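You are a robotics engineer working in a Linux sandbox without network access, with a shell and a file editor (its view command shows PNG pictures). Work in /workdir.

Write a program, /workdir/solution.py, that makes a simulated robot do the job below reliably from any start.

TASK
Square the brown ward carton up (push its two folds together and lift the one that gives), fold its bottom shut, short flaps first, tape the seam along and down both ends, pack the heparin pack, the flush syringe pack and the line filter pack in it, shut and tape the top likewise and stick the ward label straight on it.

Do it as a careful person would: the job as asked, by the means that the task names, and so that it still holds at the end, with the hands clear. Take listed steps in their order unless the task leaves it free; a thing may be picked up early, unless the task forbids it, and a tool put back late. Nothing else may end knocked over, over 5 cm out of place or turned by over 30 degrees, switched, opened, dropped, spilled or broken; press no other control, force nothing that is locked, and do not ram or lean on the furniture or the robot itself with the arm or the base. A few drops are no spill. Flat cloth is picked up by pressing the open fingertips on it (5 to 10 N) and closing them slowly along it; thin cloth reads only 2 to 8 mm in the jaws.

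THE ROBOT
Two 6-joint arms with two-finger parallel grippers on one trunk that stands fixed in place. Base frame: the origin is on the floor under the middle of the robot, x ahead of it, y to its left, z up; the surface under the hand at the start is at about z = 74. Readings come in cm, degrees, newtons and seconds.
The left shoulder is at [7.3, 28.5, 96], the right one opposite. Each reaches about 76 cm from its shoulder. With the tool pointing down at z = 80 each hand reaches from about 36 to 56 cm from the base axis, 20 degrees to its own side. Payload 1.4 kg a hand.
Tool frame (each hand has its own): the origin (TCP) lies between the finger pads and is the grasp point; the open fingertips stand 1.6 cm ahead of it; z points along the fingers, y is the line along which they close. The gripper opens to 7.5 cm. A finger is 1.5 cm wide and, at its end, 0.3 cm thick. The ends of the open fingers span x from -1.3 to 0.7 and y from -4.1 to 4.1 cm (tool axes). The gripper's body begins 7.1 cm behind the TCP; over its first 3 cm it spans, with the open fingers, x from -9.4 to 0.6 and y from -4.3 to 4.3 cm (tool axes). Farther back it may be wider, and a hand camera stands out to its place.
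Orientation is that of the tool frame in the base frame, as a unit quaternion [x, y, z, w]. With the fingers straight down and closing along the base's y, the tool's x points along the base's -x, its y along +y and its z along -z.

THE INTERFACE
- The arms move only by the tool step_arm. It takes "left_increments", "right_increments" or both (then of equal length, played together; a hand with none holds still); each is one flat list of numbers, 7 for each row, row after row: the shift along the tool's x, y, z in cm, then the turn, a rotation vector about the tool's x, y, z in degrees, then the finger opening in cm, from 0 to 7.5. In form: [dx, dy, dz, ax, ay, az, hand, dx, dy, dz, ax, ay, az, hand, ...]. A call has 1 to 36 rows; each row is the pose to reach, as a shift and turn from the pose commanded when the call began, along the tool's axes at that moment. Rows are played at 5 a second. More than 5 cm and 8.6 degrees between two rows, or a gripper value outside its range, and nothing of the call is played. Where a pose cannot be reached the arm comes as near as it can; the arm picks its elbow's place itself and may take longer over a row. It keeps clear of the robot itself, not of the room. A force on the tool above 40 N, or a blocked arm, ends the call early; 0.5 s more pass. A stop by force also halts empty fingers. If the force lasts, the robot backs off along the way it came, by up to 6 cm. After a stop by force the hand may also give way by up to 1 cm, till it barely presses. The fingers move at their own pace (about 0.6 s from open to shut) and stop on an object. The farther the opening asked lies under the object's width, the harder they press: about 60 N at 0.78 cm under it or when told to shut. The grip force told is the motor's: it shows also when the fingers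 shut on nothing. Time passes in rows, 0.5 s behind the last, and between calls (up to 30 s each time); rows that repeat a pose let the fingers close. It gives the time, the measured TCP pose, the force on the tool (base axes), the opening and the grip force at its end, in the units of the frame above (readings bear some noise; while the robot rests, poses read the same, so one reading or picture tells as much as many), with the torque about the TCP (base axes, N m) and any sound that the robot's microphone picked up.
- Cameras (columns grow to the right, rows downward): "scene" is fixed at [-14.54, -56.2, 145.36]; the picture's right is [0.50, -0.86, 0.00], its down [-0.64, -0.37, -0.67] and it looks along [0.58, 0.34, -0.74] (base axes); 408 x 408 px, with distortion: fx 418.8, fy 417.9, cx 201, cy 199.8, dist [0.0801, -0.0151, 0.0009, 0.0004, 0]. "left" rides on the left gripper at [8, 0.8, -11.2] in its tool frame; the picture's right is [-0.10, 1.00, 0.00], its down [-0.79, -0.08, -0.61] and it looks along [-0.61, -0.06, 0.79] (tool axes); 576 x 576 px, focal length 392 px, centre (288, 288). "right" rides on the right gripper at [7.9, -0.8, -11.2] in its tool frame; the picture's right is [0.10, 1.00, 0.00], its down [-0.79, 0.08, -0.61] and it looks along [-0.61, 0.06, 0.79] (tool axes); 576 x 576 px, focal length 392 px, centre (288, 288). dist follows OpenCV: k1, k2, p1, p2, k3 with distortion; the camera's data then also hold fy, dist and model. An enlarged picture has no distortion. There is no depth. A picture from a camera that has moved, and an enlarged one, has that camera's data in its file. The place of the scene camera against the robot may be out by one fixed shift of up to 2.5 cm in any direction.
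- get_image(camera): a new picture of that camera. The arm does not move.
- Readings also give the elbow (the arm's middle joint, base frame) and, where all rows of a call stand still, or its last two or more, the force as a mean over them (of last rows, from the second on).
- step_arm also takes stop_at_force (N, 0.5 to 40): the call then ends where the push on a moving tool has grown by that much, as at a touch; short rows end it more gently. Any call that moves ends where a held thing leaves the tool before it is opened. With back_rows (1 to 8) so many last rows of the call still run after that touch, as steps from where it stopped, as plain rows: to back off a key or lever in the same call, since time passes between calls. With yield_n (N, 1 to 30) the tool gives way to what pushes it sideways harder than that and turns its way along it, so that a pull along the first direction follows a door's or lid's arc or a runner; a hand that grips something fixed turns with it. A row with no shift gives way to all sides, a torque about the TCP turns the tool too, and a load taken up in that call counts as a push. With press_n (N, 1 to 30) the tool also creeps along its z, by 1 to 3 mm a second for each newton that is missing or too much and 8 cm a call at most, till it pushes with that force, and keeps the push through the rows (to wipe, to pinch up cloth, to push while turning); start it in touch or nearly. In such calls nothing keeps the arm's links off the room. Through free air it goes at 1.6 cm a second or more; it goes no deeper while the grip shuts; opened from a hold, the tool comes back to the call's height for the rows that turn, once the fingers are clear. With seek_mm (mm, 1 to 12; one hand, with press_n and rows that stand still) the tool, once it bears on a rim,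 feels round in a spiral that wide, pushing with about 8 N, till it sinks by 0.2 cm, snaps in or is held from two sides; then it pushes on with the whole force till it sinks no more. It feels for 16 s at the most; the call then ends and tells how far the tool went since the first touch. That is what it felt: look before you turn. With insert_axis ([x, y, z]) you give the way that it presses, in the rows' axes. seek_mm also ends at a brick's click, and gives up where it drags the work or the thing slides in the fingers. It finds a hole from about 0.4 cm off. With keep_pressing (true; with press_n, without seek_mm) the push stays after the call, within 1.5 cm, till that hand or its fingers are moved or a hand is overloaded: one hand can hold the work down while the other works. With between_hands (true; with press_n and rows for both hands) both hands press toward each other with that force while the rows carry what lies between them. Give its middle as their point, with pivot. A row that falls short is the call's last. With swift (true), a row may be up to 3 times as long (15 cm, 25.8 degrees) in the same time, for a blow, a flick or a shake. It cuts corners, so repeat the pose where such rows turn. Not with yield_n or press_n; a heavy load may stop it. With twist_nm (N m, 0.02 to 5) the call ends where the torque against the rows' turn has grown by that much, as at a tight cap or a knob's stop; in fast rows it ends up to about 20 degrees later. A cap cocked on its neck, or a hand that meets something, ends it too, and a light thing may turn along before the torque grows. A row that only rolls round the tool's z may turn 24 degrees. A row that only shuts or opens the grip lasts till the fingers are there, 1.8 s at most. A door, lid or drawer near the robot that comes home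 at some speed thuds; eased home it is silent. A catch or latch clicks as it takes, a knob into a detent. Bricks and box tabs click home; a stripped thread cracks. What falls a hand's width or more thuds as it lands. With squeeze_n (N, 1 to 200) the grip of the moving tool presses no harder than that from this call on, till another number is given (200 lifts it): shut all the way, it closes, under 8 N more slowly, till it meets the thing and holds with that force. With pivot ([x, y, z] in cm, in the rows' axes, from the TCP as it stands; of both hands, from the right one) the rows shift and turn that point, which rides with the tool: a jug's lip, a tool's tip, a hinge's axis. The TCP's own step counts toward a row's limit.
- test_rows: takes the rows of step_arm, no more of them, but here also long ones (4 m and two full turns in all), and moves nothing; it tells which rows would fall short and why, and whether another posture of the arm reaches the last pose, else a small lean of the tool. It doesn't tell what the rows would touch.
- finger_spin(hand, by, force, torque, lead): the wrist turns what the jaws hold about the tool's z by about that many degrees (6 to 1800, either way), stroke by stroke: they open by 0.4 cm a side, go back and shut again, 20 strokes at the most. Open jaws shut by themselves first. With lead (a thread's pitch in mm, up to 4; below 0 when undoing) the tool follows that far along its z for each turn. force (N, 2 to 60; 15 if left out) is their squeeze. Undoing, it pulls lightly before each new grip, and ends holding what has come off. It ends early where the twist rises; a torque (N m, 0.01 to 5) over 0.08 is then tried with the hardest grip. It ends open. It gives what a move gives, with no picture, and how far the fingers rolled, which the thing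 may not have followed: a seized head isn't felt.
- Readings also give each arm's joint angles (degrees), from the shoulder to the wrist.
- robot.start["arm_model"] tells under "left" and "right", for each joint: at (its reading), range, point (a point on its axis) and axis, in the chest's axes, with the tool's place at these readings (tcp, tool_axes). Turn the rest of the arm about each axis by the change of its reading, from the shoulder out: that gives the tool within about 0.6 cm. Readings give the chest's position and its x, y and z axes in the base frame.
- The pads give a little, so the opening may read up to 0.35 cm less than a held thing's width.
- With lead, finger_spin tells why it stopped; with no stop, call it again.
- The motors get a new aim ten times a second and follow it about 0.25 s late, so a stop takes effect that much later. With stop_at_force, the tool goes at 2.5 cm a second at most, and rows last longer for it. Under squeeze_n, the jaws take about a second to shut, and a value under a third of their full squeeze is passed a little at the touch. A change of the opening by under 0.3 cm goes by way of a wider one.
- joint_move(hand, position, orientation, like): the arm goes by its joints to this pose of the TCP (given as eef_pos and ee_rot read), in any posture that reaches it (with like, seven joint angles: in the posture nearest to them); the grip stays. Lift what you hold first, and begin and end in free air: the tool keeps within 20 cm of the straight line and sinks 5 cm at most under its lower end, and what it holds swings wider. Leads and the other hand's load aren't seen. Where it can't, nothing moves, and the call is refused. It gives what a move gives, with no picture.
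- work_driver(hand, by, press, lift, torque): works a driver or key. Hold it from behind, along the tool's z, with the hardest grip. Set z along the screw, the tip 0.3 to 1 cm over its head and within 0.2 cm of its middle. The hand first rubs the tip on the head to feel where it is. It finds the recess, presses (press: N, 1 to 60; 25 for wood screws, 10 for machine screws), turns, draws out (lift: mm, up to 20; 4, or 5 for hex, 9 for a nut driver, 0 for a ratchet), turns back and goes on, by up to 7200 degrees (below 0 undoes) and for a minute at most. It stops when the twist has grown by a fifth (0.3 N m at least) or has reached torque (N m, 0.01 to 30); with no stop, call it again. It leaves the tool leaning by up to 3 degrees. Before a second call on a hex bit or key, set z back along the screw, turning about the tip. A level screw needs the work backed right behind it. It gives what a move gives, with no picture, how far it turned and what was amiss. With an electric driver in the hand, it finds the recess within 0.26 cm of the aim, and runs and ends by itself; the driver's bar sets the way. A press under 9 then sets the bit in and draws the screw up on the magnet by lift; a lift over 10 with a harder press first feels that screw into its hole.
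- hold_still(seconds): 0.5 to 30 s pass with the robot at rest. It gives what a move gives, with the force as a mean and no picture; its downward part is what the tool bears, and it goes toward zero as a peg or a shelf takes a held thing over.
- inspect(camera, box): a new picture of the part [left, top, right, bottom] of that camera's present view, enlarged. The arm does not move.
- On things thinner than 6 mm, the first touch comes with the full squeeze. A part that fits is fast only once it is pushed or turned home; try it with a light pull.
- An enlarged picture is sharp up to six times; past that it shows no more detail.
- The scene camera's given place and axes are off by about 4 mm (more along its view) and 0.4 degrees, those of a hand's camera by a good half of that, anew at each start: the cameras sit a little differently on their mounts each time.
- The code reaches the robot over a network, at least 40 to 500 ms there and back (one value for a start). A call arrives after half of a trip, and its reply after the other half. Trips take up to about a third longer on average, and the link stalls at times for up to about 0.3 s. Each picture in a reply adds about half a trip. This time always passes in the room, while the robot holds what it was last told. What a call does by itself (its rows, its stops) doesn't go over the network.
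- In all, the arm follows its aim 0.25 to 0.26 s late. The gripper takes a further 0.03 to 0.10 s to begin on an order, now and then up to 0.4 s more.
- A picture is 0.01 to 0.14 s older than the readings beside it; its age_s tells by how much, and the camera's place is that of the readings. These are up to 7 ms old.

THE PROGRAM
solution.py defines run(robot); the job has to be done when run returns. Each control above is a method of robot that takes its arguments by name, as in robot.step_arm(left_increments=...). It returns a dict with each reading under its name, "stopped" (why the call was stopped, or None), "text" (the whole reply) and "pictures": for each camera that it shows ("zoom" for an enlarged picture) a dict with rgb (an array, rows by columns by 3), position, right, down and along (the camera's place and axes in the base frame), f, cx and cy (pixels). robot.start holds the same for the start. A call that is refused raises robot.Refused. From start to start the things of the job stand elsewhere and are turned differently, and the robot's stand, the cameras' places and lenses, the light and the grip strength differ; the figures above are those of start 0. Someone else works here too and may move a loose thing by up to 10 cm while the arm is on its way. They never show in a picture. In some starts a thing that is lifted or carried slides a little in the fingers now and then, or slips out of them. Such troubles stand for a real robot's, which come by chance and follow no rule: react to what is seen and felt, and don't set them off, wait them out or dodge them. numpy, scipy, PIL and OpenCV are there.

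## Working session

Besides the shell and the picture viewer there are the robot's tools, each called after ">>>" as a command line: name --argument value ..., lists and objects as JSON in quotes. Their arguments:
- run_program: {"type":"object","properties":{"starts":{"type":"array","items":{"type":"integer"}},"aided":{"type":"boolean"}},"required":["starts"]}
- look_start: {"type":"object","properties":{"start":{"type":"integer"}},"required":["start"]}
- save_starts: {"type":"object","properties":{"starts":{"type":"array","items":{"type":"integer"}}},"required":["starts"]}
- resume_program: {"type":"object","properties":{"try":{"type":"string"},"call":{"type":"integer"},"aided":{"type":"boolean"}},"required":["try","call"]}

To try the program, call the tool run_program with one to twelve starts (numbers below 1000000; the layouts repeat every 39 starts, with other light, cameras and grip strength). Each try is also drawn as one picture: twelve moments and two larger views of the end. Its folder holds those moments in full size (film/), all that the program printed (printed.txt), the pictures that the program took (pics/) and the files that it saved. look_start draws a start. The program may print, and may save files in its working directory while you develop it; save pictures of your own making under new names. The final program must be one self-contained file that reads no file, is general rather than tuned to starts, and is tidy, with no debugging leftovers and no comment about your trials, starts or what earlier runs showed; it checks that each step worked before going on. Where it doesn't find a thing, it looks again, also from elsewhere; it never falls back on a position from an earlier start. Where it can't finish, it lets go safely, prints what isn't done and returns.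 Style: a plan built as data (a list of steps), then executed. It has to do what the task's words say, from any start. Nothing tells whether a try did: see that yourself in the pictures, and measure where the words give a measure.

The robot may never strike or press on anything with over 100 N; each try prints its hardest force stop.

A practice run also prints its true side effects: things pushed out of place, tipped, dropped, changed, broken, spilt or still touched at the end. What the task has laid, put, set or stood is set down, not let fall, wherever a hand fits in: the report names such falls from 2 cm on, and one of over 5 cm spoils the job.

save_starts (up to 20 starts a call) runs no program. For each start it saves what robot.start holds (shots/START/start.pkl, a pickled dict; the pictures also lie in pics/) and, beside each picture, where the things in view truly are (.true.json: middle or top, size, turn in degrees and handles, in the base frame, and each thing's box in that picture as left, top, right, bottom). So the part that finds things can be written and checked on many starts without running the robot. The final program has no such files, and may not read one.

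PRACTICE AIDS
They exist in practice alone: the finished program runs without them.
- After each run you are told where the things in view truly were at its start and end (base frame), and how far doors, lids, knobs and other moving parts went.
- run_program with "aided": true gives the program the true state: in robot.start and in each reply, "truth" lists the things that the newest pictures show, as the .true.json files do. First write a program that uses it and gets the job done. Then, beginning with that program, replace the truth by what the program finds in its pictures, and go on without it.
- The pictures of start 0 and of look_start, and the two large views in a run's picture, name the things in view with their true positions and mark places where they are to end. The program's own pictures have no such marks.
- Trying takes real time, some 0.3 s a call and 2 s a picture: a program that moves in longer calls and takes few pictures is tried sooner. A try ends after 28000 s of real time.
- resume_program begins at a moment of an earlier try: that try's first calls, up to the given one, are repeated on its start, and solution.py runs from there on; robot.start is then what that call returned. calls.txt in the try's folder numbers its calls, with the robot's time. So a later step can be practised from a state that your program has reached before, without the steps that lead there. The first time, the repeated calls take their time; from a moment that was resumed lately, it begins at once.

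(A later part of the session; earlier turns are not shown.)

```bash
cd /workdir; cat src/f_scene.py src/m_label.py; cat dev/harness.py dev/mk.sh dev/resume.sh dev/tr.sh
```

```text
# ---------------------------------------------------------------- keeping track of things

POSTS = [('right', -68, 19, 98, 98, 0), ('left', -32, 34, 106, 70, 0), ('right', -25, 21, 100, 92, 25), ('right', 15, 26, 104, 78, -25),
         ('right', 12, 32, 110, 62, 0), ('right', -55, 24, 103, 80, 0), ('left', -52, 34, 107, 70, 20), ('left', -60, 26, 102, 86, -20)]
MORE_POSTS = [('left', 0, 22, 99, 94, 0), ('left', -15, 27, 104, 76, 0), ('left', 5, 27, 104, 76, 0), ('left', -30, 26, 100, 92, 0),
              ('left', 25, 27, 104, 76, 0), ('left', -40, 42, 106, 62, 0), ('right', -90, 22, 100, 90, 0), ('right', -40, 30, 104, 76, 0),
              ('right', 0, 40, 104, 66, 0)]


class Scene(Eyes):
    def __init__(self, robot):
        super().__init__(robot)
        self.places, self.desk, self.carton = {}, None, None

    def put(self, name, place):
        """Notes where a thing lies on the table; None, if it no longer does."""
        self.places.pop(name, None)
        self.things = {key: box for key, box in self.things.items() if not key.startswith(name)}
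        if place is not None:
            self.places[name] = np.array(place, float)
            self.things.update({'%s %d' % (name, k): box for k, (_, box) in enumerate(parts_of(name, place))})

    def stand(self, carton):
        self.carton = carton
        self.things = {key: box for key, box in self.things.items() if not key.startswith('carton')}
        if carton:
            self.things.update(carton.boxes())

    def screens(self):
        return list(self.carton.boxes().values()) if self.carton else []

    def spot(self, views, name):
        """Looks for a thing in the pictures, on this job's part of the table."""
        def allowed(point):
            point = [point[0], point[1], TABLE]
            near = name not in self.places or np.hypot(*(self.places[name][:2] - point[:2])) < 26
            return near and self.desk.margin(point) > -2 and (name not in PACKS or self.desk.frame.local(point)[1] > self.desk.border + 15)

        if name in PACKS:
            others = [parts_of(other, place)[0][1] for other, place in self.places.items() if other in PACKS and other != name]
            views = [view.without(others) for view in views]
        found = search(views, name, allowed, self.places.get(name), self.screens())
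        if not found or found[1] < (0.8 if name in PACKS else 0.68):
            return None
        period = 360 if name in ('tape gun', 'ward label') else 180
        usual = self.places[name][2] if name in self.places else self.desk.yaw + 90
        return np.r_[found[0][:2], usual + wrap(found[0][2] - usual, period)]

    def refine(self, views, fresh):
        """Fits all things to the pictures, starting from these fresh places. False, if the pictures do not bear those out."""
        guess = {**self.places, **fresh}

        def model(values):
            return [part for name, place in zip(guess, values.reshape(-1, 3)) for part in parts_of(name, place)]

        spread = [(3, 3, 10) if name in fresh else (1, 1, 3) for name in guess]
        fit = Fit(views, model, np.ravel(list(guess.values())), np.ravel(spread), self.calibration, screens=self.screens())
        places, doubts = (dict(zip(guess, numbers.reshape(-1, 3))) for numbers in (fit.values, fit.doubt))
        for name in fresh:
            others = [box for other in places if other != name for _, box in parts_of(other, places[other]) if type(box) is Box]
            count, share = agreement(views, parts_of(name, places[name]), self.screens() + others)
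            if count < 12 or share < 0.45 or doubts[name][2] > 5:
                return False
        self.learn(fit)
        for name, place in places.items():
            self.put(name, place)
        return True

    def survey(self):
        self.things, views = {'what may stand on the table': Box(Pose([50, 0, 80]), (200, 200, 12))}, []
        for hand, *numbers in POSTS:
            self.travel(hand, post(hand, *numbers), 0)
            views += self.look(hand)
        more = list(MORE_POSTS)
        while not self.map_table(views):
            free = [(hand, *numbers) for hand, *numbers in more if self.gauge(hand)([post(hand, *numbers)])[0] > 1]
            if not free:
                raise Trouble('could not find: ' + ', '.join(name for name in SHAPES if name not in self.places))
            for hand, *numbers in free[:2]:
                more.remove((hand, *numbers))
                self.travel(hand, post(hand, *numbers))
                views += self.look(hand)
        self.gun_home = self.places['tape gun']

    def map_table(self, views):
        """Finds the table and all the things in the pictures; True, if none is missing."""
        found = search(views, 'flat carton', lambda point: True)
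        if not found:
            return False
        fit = Fit(views, lambda place: parts_of('flat carton', place), found[0], (5, 5, 10), self.calibration, (40, 28, 18, 10, 6, 4, 3))
        self.desk, self.places = Desk(views, fit.values), {}
        self.things.update(self.desk.boxes)
        views = [view.without(self.desk.boxes.values()) for view in views]
        self.places['flat carton'] = np.r_[fit.values[:2], self.desk.yaw + 90 + wrap(fit.values[2] - self.desk.yaw - 90, 180)]
        for name in ['tape gun', 'ward label', *PACKS, *PACKS]:
            self.places.pop(name, None)
            place = self.spot(views, name)
            if place is not None:
                self.places[name] = place
            elif name not in PACKS:
                return False
            if name == 'tape gun':
                self.desk.border = self.desk.frame.local(carried(foot(place), BALLS[name])[:, :3])[:, 1].min() - 7
        if len(self.places) < len(SHAPES):
            return False
        self.things = {**self.desk.boxes, 'other work': Box(self.desk.frame @ Pose([60, self.desk.border - 30, 0]), (200, 60, 18))}
        return self.refine(views, dict(self.places))

    def middle(self, name):
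        return foot(self.places[name]).at(Z * MARKS[name][1])

    def locate(self, name, hand, views=()):
        """Finds a thing anew: in these pictures, else by looking for it from farther and farther off. Returns how far it has moved."""
        before, views = self.places[name], list(views)
        for eye, distance in [(None, 0)] * bool(views) + [(hand, 34), (hand, 50), (OTHER[hand], 50), (hand, 62), (OTHER[hand], 62)]:
            if eye:
                if eye != hand:
                    self.rest(hand)
                views += self.watch(eye, self.middle(name), distance + 10 * (name == 'flat carton'))
                if eye != hand:
                    self.rest(eye)
            latest = [view.without(self.desk.boxes.values()) for view in views[-2:]]
            place = self.spot(latest, name)
            if place is not None and self.refine(latest, {name: place}):
                return max(np.hypot(*(self.places[name] - before)[:2]), abs(self.places[name][2] - before[2]) / 6)
        raise Trouble('the %s is nowhere to be seen' % name)

    def fit_carton(self, views, carton, loose):
        """Fits a standing carton to the pictures; loose is how far its flaps may be from where they are expected."""
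        guess, spread = carton.values, np.array([5, 5, 15, 1 + loose] + [0.5 + loose] * 4)
        screens = [box for name in self.places for _, box in parts_of(name, self.places[name]) if type(box) is Box]
        cover = Cover(views, ['card'], screens=screens)

        def model(values):
            return Carton(values, carton.height).parts()

        def covered(values):
            return cover.sums(model(values))[0] - 40 * (((values - guess) / spread) ** 2).sum()

        starts = guess + np.outer((0, -15, 15), np.eye(8)[2])
        _, values = max((climb(covered, start, (3, 3, 10, 0, 0, 0, 0, 0), 2) for start in starts), key=lambda pair: pair[0])
        fit = Fit(views, model, guess, spread, self.calibration, screens=screens, start=climb(covered, values, spread / 3, 2)[1])
        print('   carton', fit.values.round(1), fit.count, round(fit.match, 2), carton_miss(fit.values))  #dev
        return fit

    def find_carton(self, *others, loose=4):
        """Looks at the standing carton with both hands, and from other places if that is not enough.

        Others are further shapes that it may have, if a flap did not go as it should. Returns the views."""
        views = []
        for distance, pitch in ((44, 55), (36, 75), (52, 35)):
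            for hand in SIDE:
                views += self.watch(hand, self.carton.frame.at(0, 0, -1), distance, pitch)
            fits = []
            for carton in (self.carton, *others):
                if not fits or fits[0][0].match < 0.9:
                    fits.append((self.fit_carton(views[-4:], carton, loose), carton.height))
            fit, height = max(fits, key=lambda pair: pair[0].match)
            if fit.count > 50 and fit.match > 0.72 and max(fit.doubt[:3] / (1, 1, 2.5)) < 1:
                self.learn(fit)
                self.stand(Carton(fit.values, height))
                return views
        raise Trouble('the carton is not standing where it was')


# ---------------------------------------------------------------- the label; its frame has y along it, away from the end that is pinched

LABEL, LID = 'ward label', 0.6
PAPER = SHAPES[LABEL][1][1]
DROOPING = np.array([(x, y, -0.55 * (y + 5), 1) for x in (-3, 0, 3) for y in (-1, 1.5, 4)])
# Its places on the carton's top, each with a cost: lengthwise, beside the seam.
LABEL_SPOTS = [(abs(x) * 0.2 + abs(abs(y) - 2.8) * 0.5, level(x, y, LID, yaw)) for x in (0, -1.5, 1.5) for y in (2.8, -2.8, 1.5, -1.5) for yaw in (90, -90)]
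WIPES = [(x * (-1) ** k, y, 0) for k, y in enumerate([0, 1.3, 2.6, 3.9, 5, 3.2, 1.3, -0.6, -1.8, -2.9, -4, -5]) for x in (-3.2, 3.2)]


def on_label(aside, pitch, roll):
    """A hand that pinches the label's free end, pointing this far off its length."""
    return placing(np.array([np.clip(aside / 20, -1.9, 1.9), -4.2, 0]), pointing(90 + aside, pitch, roll), TIP)


class Labeller(Packer):
    def fed_label(self):
        return foot(self.places[LABEL]) @ PAPER.pose

    def peeling(self, grip):
        """The hand's way before the label, onto it and off the feeder with it."""
        frame, back = self.fed_label(), unit(grip.R[:, 2] * [-1, -1, 0])
        return [frame @ (grip + shift) for shift in (back * 5.5, ZERO, (0, -0.5, 2), (0, -2.5, 5), back * 3 + (0, -7, 7))]

    def laying(self, goal, aside, pitch, roll):
        """The hand's way down with the label, which trails over the carton till it lies flat, and out from under it."""
        grip = on_label(aside, pitch, roll)
        return [goal @ (grip + shift) for shift in ((0, 3, 9), (0, 2, 4), Z * 0.9, unit(grip.R[:, 2] * [-1, -1, 0]) * 2.4 + (0, -1.4, 1.2))]

    def choose_label_way(self):
        """The hand that takes the label, its grip, its pitch over the carton and the label's place there."""
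        results = []
        for hand in SIDE:
            away = resting(OTHER[hand])
            gauge = self.gauge(hand, 3, (LABEL + ' 1',), away)
            grips = [(abs(aside + 50 * SIDE[hand]) * 0.01 + abs(pitch - 15) * 0.03, (aside, pitch, roll))
                     for aside in range(-90, 91, 10) for pitch in (8, 15, 22, 30) for roll in (-90, 90)]
            grips = [(cost + 3 * max(0, 0.6 - room), grip) for cost, grip in grips
                     for room in [gauge([pose + Z * 0.3 for pose in self.peeling(on_label(*grip))], 0)[0]] if room > 0.1]
            choices = [(cost + more + (pitch - 15) * 0.03, (grip, pitch, spot)) for cost, grip in grips for more, spot in LABEL_SPOTS for pitch in (15, 24, 33)]

            def poses(choice):
                (aside, _, roll), pitch, spot = choice
                return [pose + Z * 0.8 for pose in self.laying(self.carton.frame @ spot, aside, pitch, roll)[::-1]]

            results.append((*self.best(hand, choices, poses, enough=0.8, opening=1, other=away), hand))
        _, choice, room, _, hand = max(results, key=lambda result: result[0])
        if room < 0.1:
            raise Trouble('no hand can take the label to the carton')
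        print('   label way', hand, choice[:2], choice[2].p, choice[2].yaw, round(room, 1))  #dev
        return hand, *choice

    def peel_label(self):
        for _ in range(4):
            hand, grip, pitch, spot = self.choose_label_way()
            self.rest(OTHER[hand])
            if self.locate(LABEL, hand) > 2.5:
                continue
            self.arrive(hand, self.peeling(on_label(*grip))[0], 3)
            seen = self.places[LABEL]
            if self.refine(self.look(hand), {LABEL: seen}) and np.hypot(*(self.places[LABEL] - seen)[:2]) < 2:
                break
        way = self.peeling(on_label(*grip))
        print('   label at', self.places[LABEL], check(self, LABEL))  #dev
        self.arrive(hand, way[0], 3)
        self.move(hand, way[1], speed=1)
        self.settle(hand, tries=1)
        self.grip(hand, 0)
        peek(self, 'label pinched', self.width(hand), label_miss(self, hand))  #dev
        for pose in way[2:]:
            insist(self.move, hand, pose, speed=0.7)
        self.load[hand] = carried(on_label(*grip).inverse(), DROOPING)
        peek(self, 'label peeled', self.width(hand), label_miss(self, hand))  #dev
        return hand, (grip[0], pitch, grip[2]), spot

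    def see_label(self, hand, guess):
        """Fits the carton, and the label that lies on it, to a picture from this hand. Returns the label's frame, or None."""
        views, height = self.watch(hand, guess.p, 30, 60), self.carton.height
        start = self.carton.frame.inverse() @ guess

        def paper(values):
            return [('pale', Box(Carton(values[3:], height).frame @ level(values[0], values[1], LID + 0.2, values[2]), PAPER.size))]

        cover = Cover(views, ['pale', 'card'])
        guess = np.r_[start.p[:2], start.yaw, self.carton.values]
        _, first = climb(lambda values: cover.sums(Carton(values[3:], height).parts() + paper(values))[0], guess, (1, 1, 5, 1, 1, 3, 0, 0, 0, 0, 0), 3)
        fit = Fit(views, lambda values: paper(values) + Carton(values[3:], height).parts(), guess, (2, 2, 10, 3, 3, 8, 1, 0.5, 0.5, 0.5, 0.5), start=first)
        count, match = agreement(views, paper(fit.values))
        print('   label seen', fit.values[:6], fit.doubt[:3], count, round(match, 2), label_on(self))  #dev
        if count < 20 or match < 0.4:
            return None
        return self.carton.frame @ level(*fit.values[:2], LID, fit.values[2])

    def wipe_label(self, frame):
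        """The right hand's shut fingertips rub the label down, to and fro, without leaving it."""
        def poses(R):
            return [placing(frame.at(point), R, TIP) for point in [ZERO, *WIPES]]

        R = self.choose('right', postures('right', frame.p, range(-40, 41, 10), (30, 36, 41), (-90, 90), 38),
                        lambda R: [pose + Z * 2 for pose in poses(R)[::5]], opening=0, enough=1.5)
        way = poses(R)
        self.arrive('right', way[0] + Z * 3, 0)
        self.move('right', way[0] + Z * 0.5, *[pushing('right', pose, -Z * 8) for pose in way], way[-1] + Z * 2, way[-1] + Z * 7, speed=1.6)

    def stick_label(self):
        self.find_carton(loose=0)
        hand, grip, spot = self.peel_label()
        goal = aim = self.carton.frame @ spot
        self.arrive(hand, self.laying(aim, *grip)[0])
        for last in (False, False, False, True):
            way = self.laying(aim, *grip)
            load, self.load[hand] = self.load[hand], EMPTY
            insist(self.move, hand, *way[1:3], speed=0.7)
            self.settle(hand, tries=1)
            found = self.see_label(OTHER[hand], goal)
            if found is None:
                raise Trouble('the label did not come along to the carton')
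            shift, angle = found.gap(goal)
            if last or shift < 0.9 and angle < 1.5:
                break
            aim = goal @ found.inverse() @ aim
            self.move(hand, way[1], speed=1)
        inside = self.carton.frame.inverse() @ found
        spots = [inside.at(x * -np.sign(grip[0] + 0.1), y, 0) for x, y in ((1.5, 1), (2.5, 0), (1.5, 3), (2.5, 3), (0, 4), (2.8, -1.5))]
        holder = self.hold_down(OTHER[hand], spots, 45, -Z * 10, other=np.vstack([arm_balls(hand, pose, 1.2) for pose in way[2:]]))
        peek(self, 'label held', label_on(self))  #dev
        insist(self.grip, hand, 1.2)
        insist(self.move, hand, way[3], speed=0.6)
        self.let_go(OTHER[hand], holder)
        peek(self, 'label left', label_on(self))  #dev
        self.rest(*{'left': ('right', 'left'), 'right': ('left',)}[hand])
        self.wipe_label(found)
        found = self.see_label('right', found)
        if found is None or found.gap(goal)[1] > 6:
            raise Trouble('the label does not lie straight on the carton')


# ---- development harness
import pickle, base64, time, traceback
from copy import deepcopy
np.set_printoptions(precision=2, suppress=True, linewidth=190)
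KNOWN = ['t:', 'chest', 'stops so far', 'stopped in'] + [h + k for h in SIDE for k in ('_eef', '_ee_rot', '_ft_', '_gripper_w', '_finger_f', '_joint a', '_elbow', '_mean f', ' joints allow')]
LOG = dict(n=0, T={}, fresh=[], views=[], step='')
def note(r):
    if r.get('truth') is not None: LOG['fresh'] = []
    for t in r.get('truth') or []:
        k = t['name'].replace('brown ward carton ', ''); LOG['T'][k] = t; LOG['fresh'].append(k)
_call, _look = Arms.call, Eyes.look
def call(self, name, **kw):
    LOG['n'] += 1; r = _call(self, name, **kw); note(r); LOG['last'] = r
    if name == 'test_rows':
        if 'other arm' in r['text']: print('  ? refused', LOG['n'], [f.name for f in traceback.extract_stack()][-5:-2])
    elif name not in ('get_image', 'inspect'):
        extra = [l[:170] for l in r['text'].split('\n') if not any(l.startswith(p) for p in KNOWN)]
        if extra: print('  !', LOG['n'], extra)
        if 'other arm' in r['text']:
            A, L = (arm_balls(h, self.read(h), self.width(h)) for h in ('right', 'left')); G = cdist(A[:, :3], L[:, :3]) - A[:, None, 3] - L[None, :, 3]
            i, j = np.unravel_index(G.argmin(), G.shape); print('  ! gap', round(G.min(), 1), i, j, [r[h + '_joint angles'] for h in ('right', 'left')])
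    return r
def look(self, *hands):
    out = []
    for h in hands:
        out += _look(self, h); p = LOG['last']['pictures'][h]; P = self.read(h); O = self.pose(OTHER[h])
        LOG['views'].append(dict(n=LOG['n'], step=str(LOG['step']), job=(dict(self.places), self.carton and (self.carton.values, self.carton.height)), hand=h, pic={k: v for k, v in p.items() if k != 'rgb'}, read=(P.p, P.R), width=self.width(h), other=arm_balls(OTHER[h], O, self.width(OTHER[h])),
                                 cal=(self.calibration.offset.copy(), self.calibration.doubt.copy()), T=dict(LOG['T']), fresh=list(LOG['fresh']), tables=deepcopy(self.tables)))
    pickle.dump(LOG['views'], open('views.pkl', 'wb'))
    return out
Arms.call, Eyes.look = call, look
def truth(*tag):
    T = LOG['T']; c = T.get('brown ward carton', {}) if 'brown ward carton' in LOG['fresh'] else {}
    print(f"#{LOG['n']}", *tag, *([c['centre'], c['yaw'], c['tilt']] if c else []), ' '.join(f"{''.join(w[0] for w in k.split())}={t['now']:.0f}" for k, t in sorted(T.items()) if 'now' in t and k in LOG['fresh'] and k != 'back wall' and (abs(t['now']) > .5)))

def peek(job, *tag, cams=('scene',)):
    seen = []
    for c in cams: job.call('get_image', camera=c); seen += LOG['fresh']
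    LOG['fresh'] = seen; T = LOG['T']
    truth(*tag, *[f"{k[0]}{T[k]['centre']}" for k in ('left wall', 'right wall', 'back wall') if k in seen])
def check(job, *names):
    T = LOG['T']; out = []
    for n in names or job.places:
        try:
            if n == 'flat carton':
                a = np.array(T['left wall']['centre']); k = np.array(T['back wall']['centre']); p = np.array([*((a * 15 + k * 22) / 37)[:2], bearing(a - k)])
            else: t = T[{'tape gun': 'red tape gun'}.get(n, n)]; p = np.array([*t['centre'][:2], t['yaw']])
            d = job.places[n] - p; d[2] = wrap(d[2], 180); out.append(f'{n[:3]}{d.round(1)}')
        except KeyError: pass
    return ' '.join(out)
def carton_miss(v):
    T = LOG['T']; seen = set(k for d in LOG['views'][-2:] for k in d['fresh'])
    if not all(k in seen for k in ('left wall', 'right wall')): return ''
    a, b = np.array(T['left wall']['centre']), np.array(T['right wall']['centre'])
    return 'miss', np.r_[v[:2] - (a + b)[:2] / 2, wrap(v[2] - bearing(a - b), 180)].round(1), ' '.join(f"{''.join(w[0] for w in k.split())}={t['now']:.0f}" for k, t in sorted(T.items()) if 'now' in t and k in seen and k != 'back wall' and abs(t['now']) > 3)
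def gun_miss(job, frame, v):
    T = LOG['T']
    if not all(k in LOG['fresh'] for k in ('red tape gun', 'left wall', 'right wall')): return ''
    a, b = np.array(T['left wall']['centre']), np.array(T['right wall']['centre']); B = level(*(a + b)[:2] / 2, 0, bearing(a - b))
    return 'miss', (level(*v[:2], 0, v[2]).local(frame.at(0, 0, 2.9)) - B.local(T['red tape gun']['centre'])).round(1), T['red tape gun']['tilt']
def snapshot(job, name):
    state = {k: v for k, v in job.__dict__.items() if k not in ('robot', 'reading')}
    def plain(o):
        if isinstance(o, (Pose, Box, Desk, Carton, Calibration)): return ('@', type(o).__name__, plain(o.__dict__))
        if isinstance(o, dict): return {k: plain(v) for k, v in o.items()}
        return o
    pickle.dump((plain(state), LOG['T']), open(f"state_{LOG['n']:03d}_{name}.pkl", 'wb'))
def restore(job, blob):
    def rich(o):
        if isinstance(o, tuple) and len(o) == 3 and isinstance(o[0], str) and o[0] == '@':
            x = object.__new__(globals()[o[1]]); x.__dict__.update(rich(o[2])); return x
        if isinstance(o, dict): return {k: rich(v) for k, v in o.items()}
        return o
    state, LOG['T'] = pickle.loads(base64.b64decode(blob)); job.__dict__.update(rich(state))
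RESUME = None
LAST = 99
import builtins
def begin(job):
    global print
    file = open('log.txt', 'w')
    def print(*a, **k):
        builtins.print(*a, **k, file=file, flush=True)
        if str(a[0]).startswith(('Trouble', 'Not done', 'The carton')): builtins.print(LOG['n'], str(a[0])[:150])
    note(job.robot.start)
    if RESUME and job.robot.start.get('t', 0) > 5: restore(job, RESUME[2]); LOG['n'] = RESUME[0]; return RESUME[1]
    return 0
def where(e): print('TROUBLE', LOG['n'], type(e).__name__, [f'{f.name}:{f.lineno}' for f in traceback.extract_tb(e.__traceback__)][1:])
def ended(job, k, t): print(f"== {k} {PLAN[k][1]} #{LOG['n']} {time.time() - t:.0f}s cpu {time.process_time():.0f}", check(job) if k == 0 else ''); snapshot(job, k + 1)

def label_miss(job, hand):
    t = LOG['T'].get('ward label'); return t and (job.pose(hand).local(t['centre']).round(1), t['yaw'], t['tilt'])
def label_on(job):
    T = LOG['T']; t = T['ward label']; a, b = np.array(T['left wall']['centre']), np.array(T['right wall']['centre']); B = level(*(a + b)[:2] / 2, TABLE + ON_BOTTOM, bearing(a - b))
    return 'true', B.local(t['centre']).round(1), round(wrap(t['yaw'] - B.yaw)), t['tilt'], t.get('foot_top_z'), 'ward label' in LOG['fresh']
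#!/bin/bash
cd /workdir; cat src/*.py dev/harness.py "$@" > solution.py; python3 -m py_compile solution.py
#!/bin/bash
# usage: resume.sh RUNDIR STEPINDEX devfile [INDEX in devfile]; builds solution.py that goes on with that step
cd /workdir; F=$(ls $1/state_*_$2.pkl); N=$(basename $F | cut -d_ -f2); N=$((10#$N))
echo "RESUME=($N,${4:-$2},'$(base64 -w0 $F)')" > tmp/res.py; dev/mk.sh $3 tmp/res.py; echo "call $N"
#!/bin/bash
# dev/tr.sh RUNDIR [lines before] [which trouble]: the log before a trouble
sed 's/np.float64//g;s/array//g;s/  */ /g' $1/log.txt | grep -m${3:-1} -B${2:-6} '^TROUBLE' | tail -n $((${2:-6}+1)) | cut -c1-${W:-330}
```

```bash
cd /workdir; cat src/g_slide.py src/h_square.py
```

```text
# ---------------------------------------------------------------- sliding things over the table under a fingertip

STEPS = [(i, j) for i in (-1, 0, 1) for j in (-1, 0, 1) if i or j]
SHIFTS = np.stack(np.meshgrid(*[np.arange(-33, 33.1, 1.5)] * 2, [0], indexing='ij'), axis=-1)[:, :, 0]
PRESS_SPOTS = {'flat carton': [(x, y, 1.1) for x in (-8, 0, 9) for y in (-4, 4)], 'tape gun': [HUB + heading(a) * 2.4 for a in range(0, 360, 90)],
               **{name: [np.array([s * (size[0] / 2 - 2.2), 0, size[2]]) for s in (0, -1, 1)] for name, (_, size) in PACKS.items()}}


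class Slider(Scene):
    def slide_way(self, name, accept):
        """The frames along the easiest way to a place that is accepted."""
        start = foot(self.places[name])
        balls, obstacles = carried(start, BALLS[name]), Obstacles({**self.things, **(TRUNK if name in PACKS else {})}, (name,))
        gaps = np.array([obstacles.gaps((balls + np.insert(row, 3, 0, axis=1)[:, None]).reshape(-1, 4)).min(axis=0).reshape(len(row), -1).min(axis=1)
                         for row in SHIFTS])
        spots = start.p + SHIFTS
        reach = np.min([np.linalg.norm(spots - shoulder(hand) * [1, 1, 0] - Z * TABLE, axis=2) for hand in SIDE], axis=0)
        toll = 1 + 12 * ramp(gaps, 2.5, 0) + 200 * ramp(gaps, 0, -4) + 500 * ((self.desk.margin(spots) < 4) | (reach > 69))
        cost, home = np.full(gaps.shape, np.inf), (len(gaps) // 2,) * 2
        cost[home] = 0
        for _ in range(70):
            around = np.pad(cost, 1, constant_values=np.inf)
            cost = np.min([cost] + [np.roll(around, step, (0, 1))[1:-1, 1:-1] + toll * np.hypot(*step) for step in STEPS], axis=0)
        for cell in zip(*np.unravel_index(np.argsort(cost, axis=None), cost.shape)):
            if cost[cell] < 450 and (gaps[cell] > 1.5 or cell == home) and accept(start + SHIFTS[cell]):
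                cells = [cell]
                while cells[-1] != home:
                    cells.append(min((tuple(np.clip(np.add(cells[-1], step), 0, len(cost) - 1)) for step in STEPS), key=cost.__getitem__))
                shifts = np.array([SHIFTS[cell] for cell in cells[::-1]])
                shifts[1:-1] = (shifts[:-2] + shifts[1:-1] + shifts[2:]) / 3
                return [start + shift for shift in shifts]
        return None

    def slide_poses(self, frames, choice):
        spot, R = choice
        return [placing(frame.at(spot), frame.R @ frames[0].R.T @ R, TIP) for frame in frames]

    def slide_choice(self, name, frames, **options):
        """The hand, and its spot on the thing and its axes, that suit this way best; and the room they leave."""
        flat, results = name == 'flat carton', []
        keys = [frames[k] for k in sorted({0, len(frames) // 3, 2 * len(frames) // 3, len(frames) - 1})]
        for hand in SIDE:
            point = frames[len(frames) // 2].p
            if flat:
                ways = postures(hand, point, (-40, -20, 0, 20, 40), (55, 70)) + postures(hand, point, (0,), (90,), range(-90, 91, 30))
            else:
                ways = postures(hand, point, (-36, -18, 0, 18, 36), (48, 54, 66, 80, 95), (-90, -45, 0, 45, 90), 66)
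            # A wide thing follows best when it is pressed at its front; a pack, which may tip, in its middle.
            costs = [0.4 * abs(spot[0]) if name in PACKS else 0.04 * (frames[0].at(spot) - frames[-1].at(spot)) @ frames[0].R @ unit(spot)
                     for spot in PRESS_SPOTS[name]]
            choices = [(cost + more, (spot, R)) for cost, R in ways for more, spot in zip(costs, PRESS_SPOTS[name])]
            results.append((*self.best(hand, choices, lambda choice: [pose + Z * 0.5 for pose in self.slide_poses(keys, choice)], enough=1.8,
                                       opening=OPEN * flat, skip=(name, 'table')[:1 + flat], other=resting(OTHER[hand]), **options), hand))
        _, choice, room, _, hand = max(results, key=lambda result: result[0])
        return hand, choice, room

    def slide(self, name, frames, force):
        """Slides a thing along the frames and finds it anew. Stops short where no hand can follow."""
        hand, choice, room = self.slide_choice(name, frames)
        while room < 0.3 and len(frames) > 4:
            frames = frames[:len(frames) * 2 // 3]
            hand, choice, room = self.slide_choice(name, frames)
        if room < 0.1:
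            raise Trouble('no hand gets at the ' + name)
        print('   slide', name, hand, frames[0].p[:2], frames[-1].p[:2], round(frames[-1].yaw - frames[0].yaw), 'room', round(room, 1))  #dev
        self.rest(OTHER[hand])
        back = Z * 3 - choice[1][:, 2] * 3
        self.arrive(hand, self.slide_poses(frames, choice)[0] + back, OPEN * (name == 'flat carton'))
        seen = self.command[hand]
        if self.locate(name, hand, self.look(hand)) > 2.5:
            return
        found = foot(self.places[name])
        error = found.at(choice[0]) - frames[0].at(choice[0])
        poses = [pose + error * (1 - k / len(frames)) for k, pose in enumerate(self.slide_poses(frames, choice))]
        if self.command[hand].gap(seen)[0] > 3:
            self.travel(hand, poses[0] + back)
        self.move(hand, poses[0] + Z * 1.8, speed=2)
        self.settle(hand, tries=1)
        sink = self.touch(hand, poses[0] + Z * 0.8, -Z) - 0.8
        ahead = [ZERO] + [unit(b.p - a.p + 1e-6) for a, b in zip(poses, poses[1:])]
        self.move(hand, *[pushing(hand, pose - Z * sink, (way * 0.35 - Z) * force) for pose, way in zip(poses, ahead)], speed=1.2, spin=3, rows=2)
        self.move(hand, poses[-1] + Z * 1.5, poses[-1] + back, speed=1.5)
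        self.put(name, (*frames[-1].p[:2], self.places[name][2] + wrap(frames[-1].yaw - frames[0].yaw)))
        self.locate(name, hand, self.look(hand))

    def shift_until(self, name, accept, force=7):
        """Slides a thing until its place is accepted; accept(frame, slack) is asked with more slack for a place yet to be reached."""
        for _ in range(5):
            if accept(foot(self.places[name]), 0):
                return
            frames = self.slide_way(name, lambda frame: accept(frame, 1))
            if not frames:
                raise Trouble('there is no way to slide the ' + name)
            self.slide(name, frames, force)
        raise Trouble('the %s does not slide where it should' % name)


# ---------------------------------------------------------------- making room, and squaring the carton up

BODY = Box(Pose(Z * 2), (25, 19, 4)).balls()
FOOTPRINT = np.vstack([BODY, [(x, 9.5 * cos(a), 12.5 + 9.5 * sin(a), 3) for x in (-9, -3, 3, 9) for a in range(0, 360, 30)]])
WORK_ROOM = np.array([(-16, 0, 8, 4), (-18, 0, 15, 6), (-18, 0, 22, 6), (17, 0, 7, 4), (20, 0, 13, 6)], float)
TURN_ROOM = np.array([(-17, 0, 11, 5), (-24, 7, 14, 7), (20, 0, 13, 6)], float)
DWELL = 24  # rows for which a fold is held, so that it springs back less
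LOWER_TIP = np.array([-0.3, -OPEN / 2, 1.6])
HOOK = axes(heading(-98, -48), x=heading(-8))


def hooking(flat, y, z):
    """The open left hand with its lower fingertip at the short bottom flap of the flat carton."""
    return flat @ placing(np.array([7, y, z]), HOOK, LOWER_TIP)


def on_flap(bend):
    """The left hand on that flap, seen from the flap's wall: x along the wall from its crease, y toward the flap, z outward."""
    return Pose([3.5, 5.3, 0], turn(X * bend)) @ Pose([0, 6.5, 0], axes(heading(-98), x=X))


ALOFT = placing(np.array([44, -6, 107.0]), turn(Z * 50) @ turn(X * 10), on_flap(25).p)


def rolled(angle):
    return ALOFT @ Pose(ZERO, turn(Y * angle)) @ on_flap(np.interp(angle, (0, 90), (25, 12)))


def standing(site):
    """The left hand on the flap of the carton that stands at this site."""
    return site @ Pose([11, -7.5, 12.6], np.column_stack([Y, Z, X])) @ on_flap(26)


class Squarer(Slider):
    flap_raised = False

    def packs_near(self, balls, margin=1.0):
        packs = [name for name in PACKS if name in self.places]
        return [name for name in packs if Obstacles({name: self.things[name + ' 0']}).nearest(balls)[0] < margin]

    def choose_sites(self):
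        """Where the carton is to stand for taping, and where for being turned over and packed: in good reach and clear of what stays."""
        fixed, gun = Obstacles(self.things, ('pack', 'flat carton', 'gun')), Obstacles({key: self.things[key] for key in self.things if 'gun' in key})
        gauge = self.gauge('left', 2, ('pack', 'flat carton', 'gun', 'arm'))

        def cost(place, body, ends, farthest):
            frame = foot(place)
            body, ends = carried(frame, body), carried(frame, ends)
            room = min(fixed.nearest(body)[0] - 1, fixed.nearest(ends)[0], gun.nearest(body)[0] - 1, self.desk.margin(body[:, :3]).min() + 2)
            left, right = np.hypot(*(frame.at(X * 11) - shoulder('left'))[:2]), np.hypot(*(frame.p - shoulder('right'))[:2])
            return (max(0, 2 - room) * 2 + max(0, left - farthest) * 0.8 + max(0, 34 - right) * 0.8 + max(0, right - 38) * 0.6
                    + len(self.packs_near(body)) * 0.15)

        def for_taping(place):
            return cost(place, BODY, WORK_ROOM, 53.5) + np.hypot(place[0] - 41, place[1] + 24) * 0.1 + abs(place[2] - 124) * 0.15

        def for_turning(place):
            return cost(place, FOOTPRINT, TURN_ROOM, 57) + np.hypot(*(place - self.site)[:2]) * 0.1 + abs(place[2] - 108) * 0.05

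        def for_twisting(place):
            carton = Carton([*place, 0, 0, 0, 0, 0], ON_BOTTOM)
            _, last, grips = PINCHES['outer']
            room = max(gauge([carton.flap('outer', fold) @ grip for fold in (last, 50, 0)])[0] for _, grip in grips)
            return for_turning(place) + max(0, 1.5 - room) * 3

        spots = list(product(np.arange(32, 49, 1.5), np.arange(-36, -5, 1.5)))
        self.site = min((np.r_[spot, yaw] for spot in spots for yaw in (120, 124, 128)), key=for_taping)
        self.turn_site = min(sorted((np.r_[spot, yaw] for spot in spots for yaw in (90, 96, 102, 108, 114)), key=for_turning)[:80], key=for_twisting)
        print('   sites', self.site, self.turn_site, round(for_taping(self.site), 1), round(for_turning(self.turn_site), 1), round(for_twisting(self.turn_site), 1))  #dev

    def claim(self):
        """Balls that fill what the carton needs at its sites."""
        return np.vstack([carried(foot(self.site), BODY), carried(foot(self.turn_site), np.vstack([FOOTPRINT, TURN_ROOM]))])

    def hook_keys(self, flat):
        return [hooking(flat, 14.1, 1), hooking(flat, 8.2, 3.5), hooking(flat, 15, 9)]

    def choose_bench(self, chosen):
        """Where the flat carton has to lie for the left hand to get at its flap: where it is, else as chosen before, else anew."""
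        here = self.places['flat carton']
        gauge = self.gauge('left', OPEN, ('pack', 'flat carton', 'table', 'arm'))
        if gauge(self.hook_keys(foot(here)))[0] > 0.9:
            return here
        if chosen is not None and np.hypot(*(chosen - here)[:2]) > 3:
            return chosen
        fixed, best = Obstacles(self.things, ('pack', 'flat carton')), (np.inf, None)
        for shift in sorted(product(range(-10, 19, 2), range(-20, 21, 2), range(-64, 33, 8)), key=lambda s: np.hypot(s[0], s[1]) + abs(s[2]) * 0.4):
            cost, flat = (np.hypot(*shift[:2]) + abs(shift[2]) * 0.4) * 0.1, foot(here + shift)
            if cost > best[0]:
                break
            room = min(gauge(self.hook_keys(flat), 1)[0], self.desk.margin(flat.p) - 8)
            if room > 1:
                balls = carried(flat, BALLS['flat carton'])
                room = min(room, fixed.nearest(balls)[0] + 1)
                best = min(best, (cost + max(0, 2.2 - room) * 2 + 0.5 * len(self.packs_near(balls)), tuple(here + shift)))
        if best[1] is None:
            raise Trouble('there is no place to square the carton')
        return np.array(best[1])

    def make_room(self):
        self.choose_sites()
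        chosen = None
        for _ in range(7):
            chosen = self.choose_bench(chosen)
            here, bench = foot(self.places['flat carton']), foot(chosen)
            frames = [here.toward(bench, share) for share in np.linspace(0, 1, 12)]
            moving = max(here.gap(bench)) > 0.1
            zones = [self.claim()] + [arm_balls('left', pose, OPEN) for pose in self.hook_keys(bench)]
            zones += [carried(frame, BALLS['flat carton']) for frame in frames[5::2] if moving]
            print('   bench', bench.p[:2], round(bench.yaw), moving)  #dev
            if self.clear_packs(np.vstack(zones)):
                continue
            if not moving:
                return
            self.slide('flat carton', frames, 8)
        raise Trouble('the flat carton does not slide to where it can be squared')

    def clear_packs(self, zone, names=PACKS):
        """Slides the packs out of the zone, and to where they can be fetched once the carton stands. True, if any had to move."""
        carton = Carton([*self.turn_site, 0, 0, 0, 0, 0], ON_BOTTOM).boxes()

        def fit(name):
            def accept(frame, slack):
                return (Obstacles({name: parts_of(name, frame)[0][1]}).nearest(zone)[0] > 0.8 + 1.7 * slack
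                        and self.slide_choice(name, [frame], extra=carton)[2] > 0.6 + 0.8 * slack)
            return accept

        amiss = [name for name in names if not fit(name)(foot(self.places[name]), 0)]
        for name in sorted(amiss, key=lambda name: -self.desk.frame.local(self.middle(name))[1]):
            self.shift_until(name, fit(name))
        return bool(amiss)

    def pin(self):
        """Finds the flat carton anew and pins it down with the right hand. Returns its frame and the right hand's pose."""
        for _ in range(3):
            self.rest('right')
            self.arrive('left', hooking(foot(self.places['flat carton']), 17, 8), OPEN)
            if self.locate('flat carton', 'left', self.look('left')) < 1.5:
                break
            self.make_room()
        flat = foot(self.places['flat carton'])
        self.travel('left', hooking(flat, 16, 7), OPEN)
        ways = postures('right', flat.p, range(-45, 46, 15), (50, 60, 70, 80), pitch=80) + postures('right', flat.p, (0,), (90,), range(-90, 91, 30))
        choices = [(cost + abs(x - 7) * 0.1 + abs(y + 2) * 0.1, placing(flat.at(x, y, 0.9), R, TIP)) for x in (7, 3, -1) for y in (-2, -5) for cost, R in ways]
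        hands = np.vstack([arm_balls('left', pose, OPEN) for pose in self.hook_keys(flat)])
        pin = self.choose('right', choices, lambda pose: [pose + Z * 0.5, pose + Z * 4], opening=OPEN, skip=('flat carton', 'table'), other=hands, enough=1.6)
        self.arrive('right', pin + Z * 4, OPEN)
        self.move('right', pin + Z, pushing('right', pin, -Z * 16), speed=1)
        print('   pin', flat.local(pin.at(TIP)))  #dev
        return flat, pin

    def nudge_flap(self, flat, height):
        """Presses the fingertip against the flap's edge and carries it up, so that it stays a little raised. False, if it met no edge."""
        def on_edge(bend, force):
            pose = hooking(flat, 5.3 + 7.1 * cos(bend), height + 7.1 * sin(bend))
            return pushing('left', pose, flat.R @ turn(X * bend) @ [0, -force, min(3, bend / 6)], LOWER_TIP)

        for y in (13.9, 13.2):
            self.move('left', hooking(flat, y, height), speed=0.6)
            self.settle('left', within=0.05)
        self.move('left', hooking(flat, 12.3, height), on_edge(0, 3), speed=0.4)
        tip = flat.local(self.pose('left').at(LOWER_TIP))
        truth('edge', round(height, 2), tip)  #dev
        met = tip[1] > 12
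        if met:
            self.move('left', *[on_edge(bend, 5 - bend / 16) for bend in range(4, 41, 6)], speed=0.5)
            peek(self, 'nudged', flat.local(self.pose('left').at(LOWER_TIP)))  #dev
        self.move('left', hooking(flat, 15, self.command['left'].at(LOWER_TIP)[2] - TABLE + 0.5), speed=1)
        return met

    def pinch_flap(self, flat, floor):
        """Hooks the raised flap up and shuts the fingers on it. Returns their opening."""
        self.move('left', hooking(flat, 14.2, floor + 1.3), speed=1.5)
        self.settle('left', tries=1)
        self.move('left', *[hooking(flat, 5.3 + r * cos(a), floor + 1.3 + r * sin(a)) for a, r in ((0, 6.4), (15, 5.6), (30, 4.8), (42, 3.9))], speed=0.5)
        start = self.command['left']
        self.play({'left': [(start @ Pose(Y * -3.6 * k / 8), OPEN * (1 - k / 8)) for k in range(1, 9)]}, squeeze_n=20)
        width = self.grip('left', 0)
        peek(self, 'pinched', round(width, 2))  #dev
        return width

    def take_flap(self):
        """The right hand pins the carton while the left one feels for the upper flap's edge, from above, and pinches that flap."""
        heights = list(np.arange(1.0, 0.2, -0.12))
        while heights:
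            flat, pin = self.pin()
            self.move('left', hooking(flat, 14.2, 1.2), speed=2)
            self.settle('left', tries=1)
            floor = -self.touch('left', hooking(flat, 14.2, 0), -Z, LOWER_TIP)
            self.move('left', hooking(flat, 14.2, floor + 1.5))
            print('   floor', round(floor, 2))  #dev
            while heights and not self.flap_raised:
                self.flap_raised = self.nudge_flap(flat, floor + heights.pop(0))
            self.flap_raised = held = 0.1 < self.pinch_flap(flat, floor) < 0.52
            if not held:
                self.move('left', self.command['left'], self.command['left'] @ Pose(Z * -7), opening=3, speed=1.5, rows=3)
            self.move('right', pin + Z * 3, pin + Z * 7)
            if held:
                return
        raise Trouble('the flap of the flat carton could not be pinched')

    def swing_flap(self, *goals, **options):
        self.move('left', *goals, **options)
        if self.width('left') < 0.1:
            raise Slip('the carton has slipped from the fingers')

    def open_out(self, flat):
        """Lifts the carton by that flap and turns its wall up, while the right hand holds the opposite fold back."""
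        under = max(0, 19 - flat.at(-18.5, 12.6, 0)[0])
        tipped = self.command['left'].turned(flat.R[:, 1] * -14, flat.at(X * -18.5))
        lifted = tipped + flat.R[:, 0] * min(12, under / cos(flat.yaw))
        self.swing_flap(tipped, lifted, lifted + Z * 8, speed=1.5, spin=3)
        self.swing_flap(rolled(0), speed=2, spin=4)
        peek(self, 'aloft', ALOFT.at(7.5, 0, 0), ALOFT.at(-11, 0, 0))  #dev
        stop = placing(ALOFT.at(-18, 3, 0), pointing(30, 50), TIP)
        self.travel('right', stop + Z * 6, 0)
        self.move('right', stop, speed=1.5)
        for angles in ((20, 45, 70, 90), (147,) * DWELL, (75,)):
            self.swing_flap(*map(rolled, angles), spin=5)
            peek(self, 'rolled', angles[-1])  #dev
        self.move('right', stop + Z * 4, post('right', -30, 28, 110, 52))
        self.rest('right')

    def set_down(self):
        site = foot(self.site) @ level(0, 3, 0, -9)
        over = standing(site) + (Z * 6 + site.R[:, 0] * 4)
        self.swing_flap(rolled(75).toward(over, 0.5) + Z * 4, over, speed=2, spin=5)
        peek(self, 'hanging', site.at(11, 0, 12.6), site.at(-11, 0, 12.6))  #dev
        self.move('left', standing(site) + Z * 1.5, standing(site) - Z * 0.3, speed=1)
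        peek(self, 'down')  #dev
        self.play({'left': [(self.command['left'], opening) for opening in (1, 1, 1.6, 1.6, 2.5, 2.5, 4, 4)]})
        self.stand(Carton([*self.site, -6, -22, 0, 0, 0], ON_FLAPS))
        self.move('left', self.command['left'] @ Pose(Z * -6))
        self.find_carton()

    def square_up(self):
        if self.carton:
            return
        if self.flap_raised:
            self.locate('flat carton', 'right')
        self.make_room()
        self.take_flap()
        self.rest('right')
        place = self.places['flat carton']
        self.put('flat carton', None)
        try:
            self.open_out(foot(place))
            self.set_down()
        finally:
            if not self.carton:
                self.put('flat carton', place)
```

```bash
cd /workdir; sed -n '/^class Eyes/,$p' src/d_vision.py; ls runs | tail -15; ls runs/092_start4 | head -40
```

```text
class Eyes(Mover):
    def __init__(self, robot):
        super().__init__(robot)
        self.tables = {}

    def look(self, *hands):
        return [View(self.call('get_image', camera=hand)['pictures'][hand], hand, self.read(hand), self.width(hand),
                     arm_balls(OTHER[hand], self.pose(OTHER[hand]), self.width(OTHER[hand])), self.calibration, self.tables)
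                for hand in hands]

    def learn(self, fit):
        self.calibration.offset, self.calibration.doubt = fit.learned
        for hand in SIDE:
            self.take_stock(hand)

    def watch(self, hand, target, distance=32, pitch=70, opening=None, facing=ZERO):
        """Takes a picture with the target well in view; if it faces one way, from that side."""
        def poses(choice):
            return [placing(target, choice[0], LENS + SIGHT * choice[1])]

        rolls = range(-105, 106, 15) if facing.any() else range(-60, 61, 30)
        choices = [(cost + abs(more) * 0.06 + 8 * facing @ R @ SIGHT, (R, distance + more)) for more in (-10, -5, 0, 5, 10, 18)
                   for cost, R in postures(hand, target, range(-30, 31, 15), range(30, 91, 10), rolls, pitch)]
        self.travel(hand, *poses(self.choose(hand, choices, poses, enough=3, opening=opening)), opening)
        return self.look(hand)
089_start22
090_start22
091_start22
092_start0
092_start1
092_start10
092_start2
092_start22
092_start3
092_start4
092_start5
092_start6
092_start7
092_start8
092_start9
calls.txt
film
film.png
log.txt
pics
printed.txt
solution.py
state_016_1.pkl
state_100_2.pkl
state_125_3.pkl
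state_209_4.pkl
state_242_5.pkl
state_369_6.pkl
state_402_7.pkl
state_402_8.pkl
state_450_9.pkl
state_506_10.pkl
state_538_11.pkl
state_553_12.pkl
views.pkl
```

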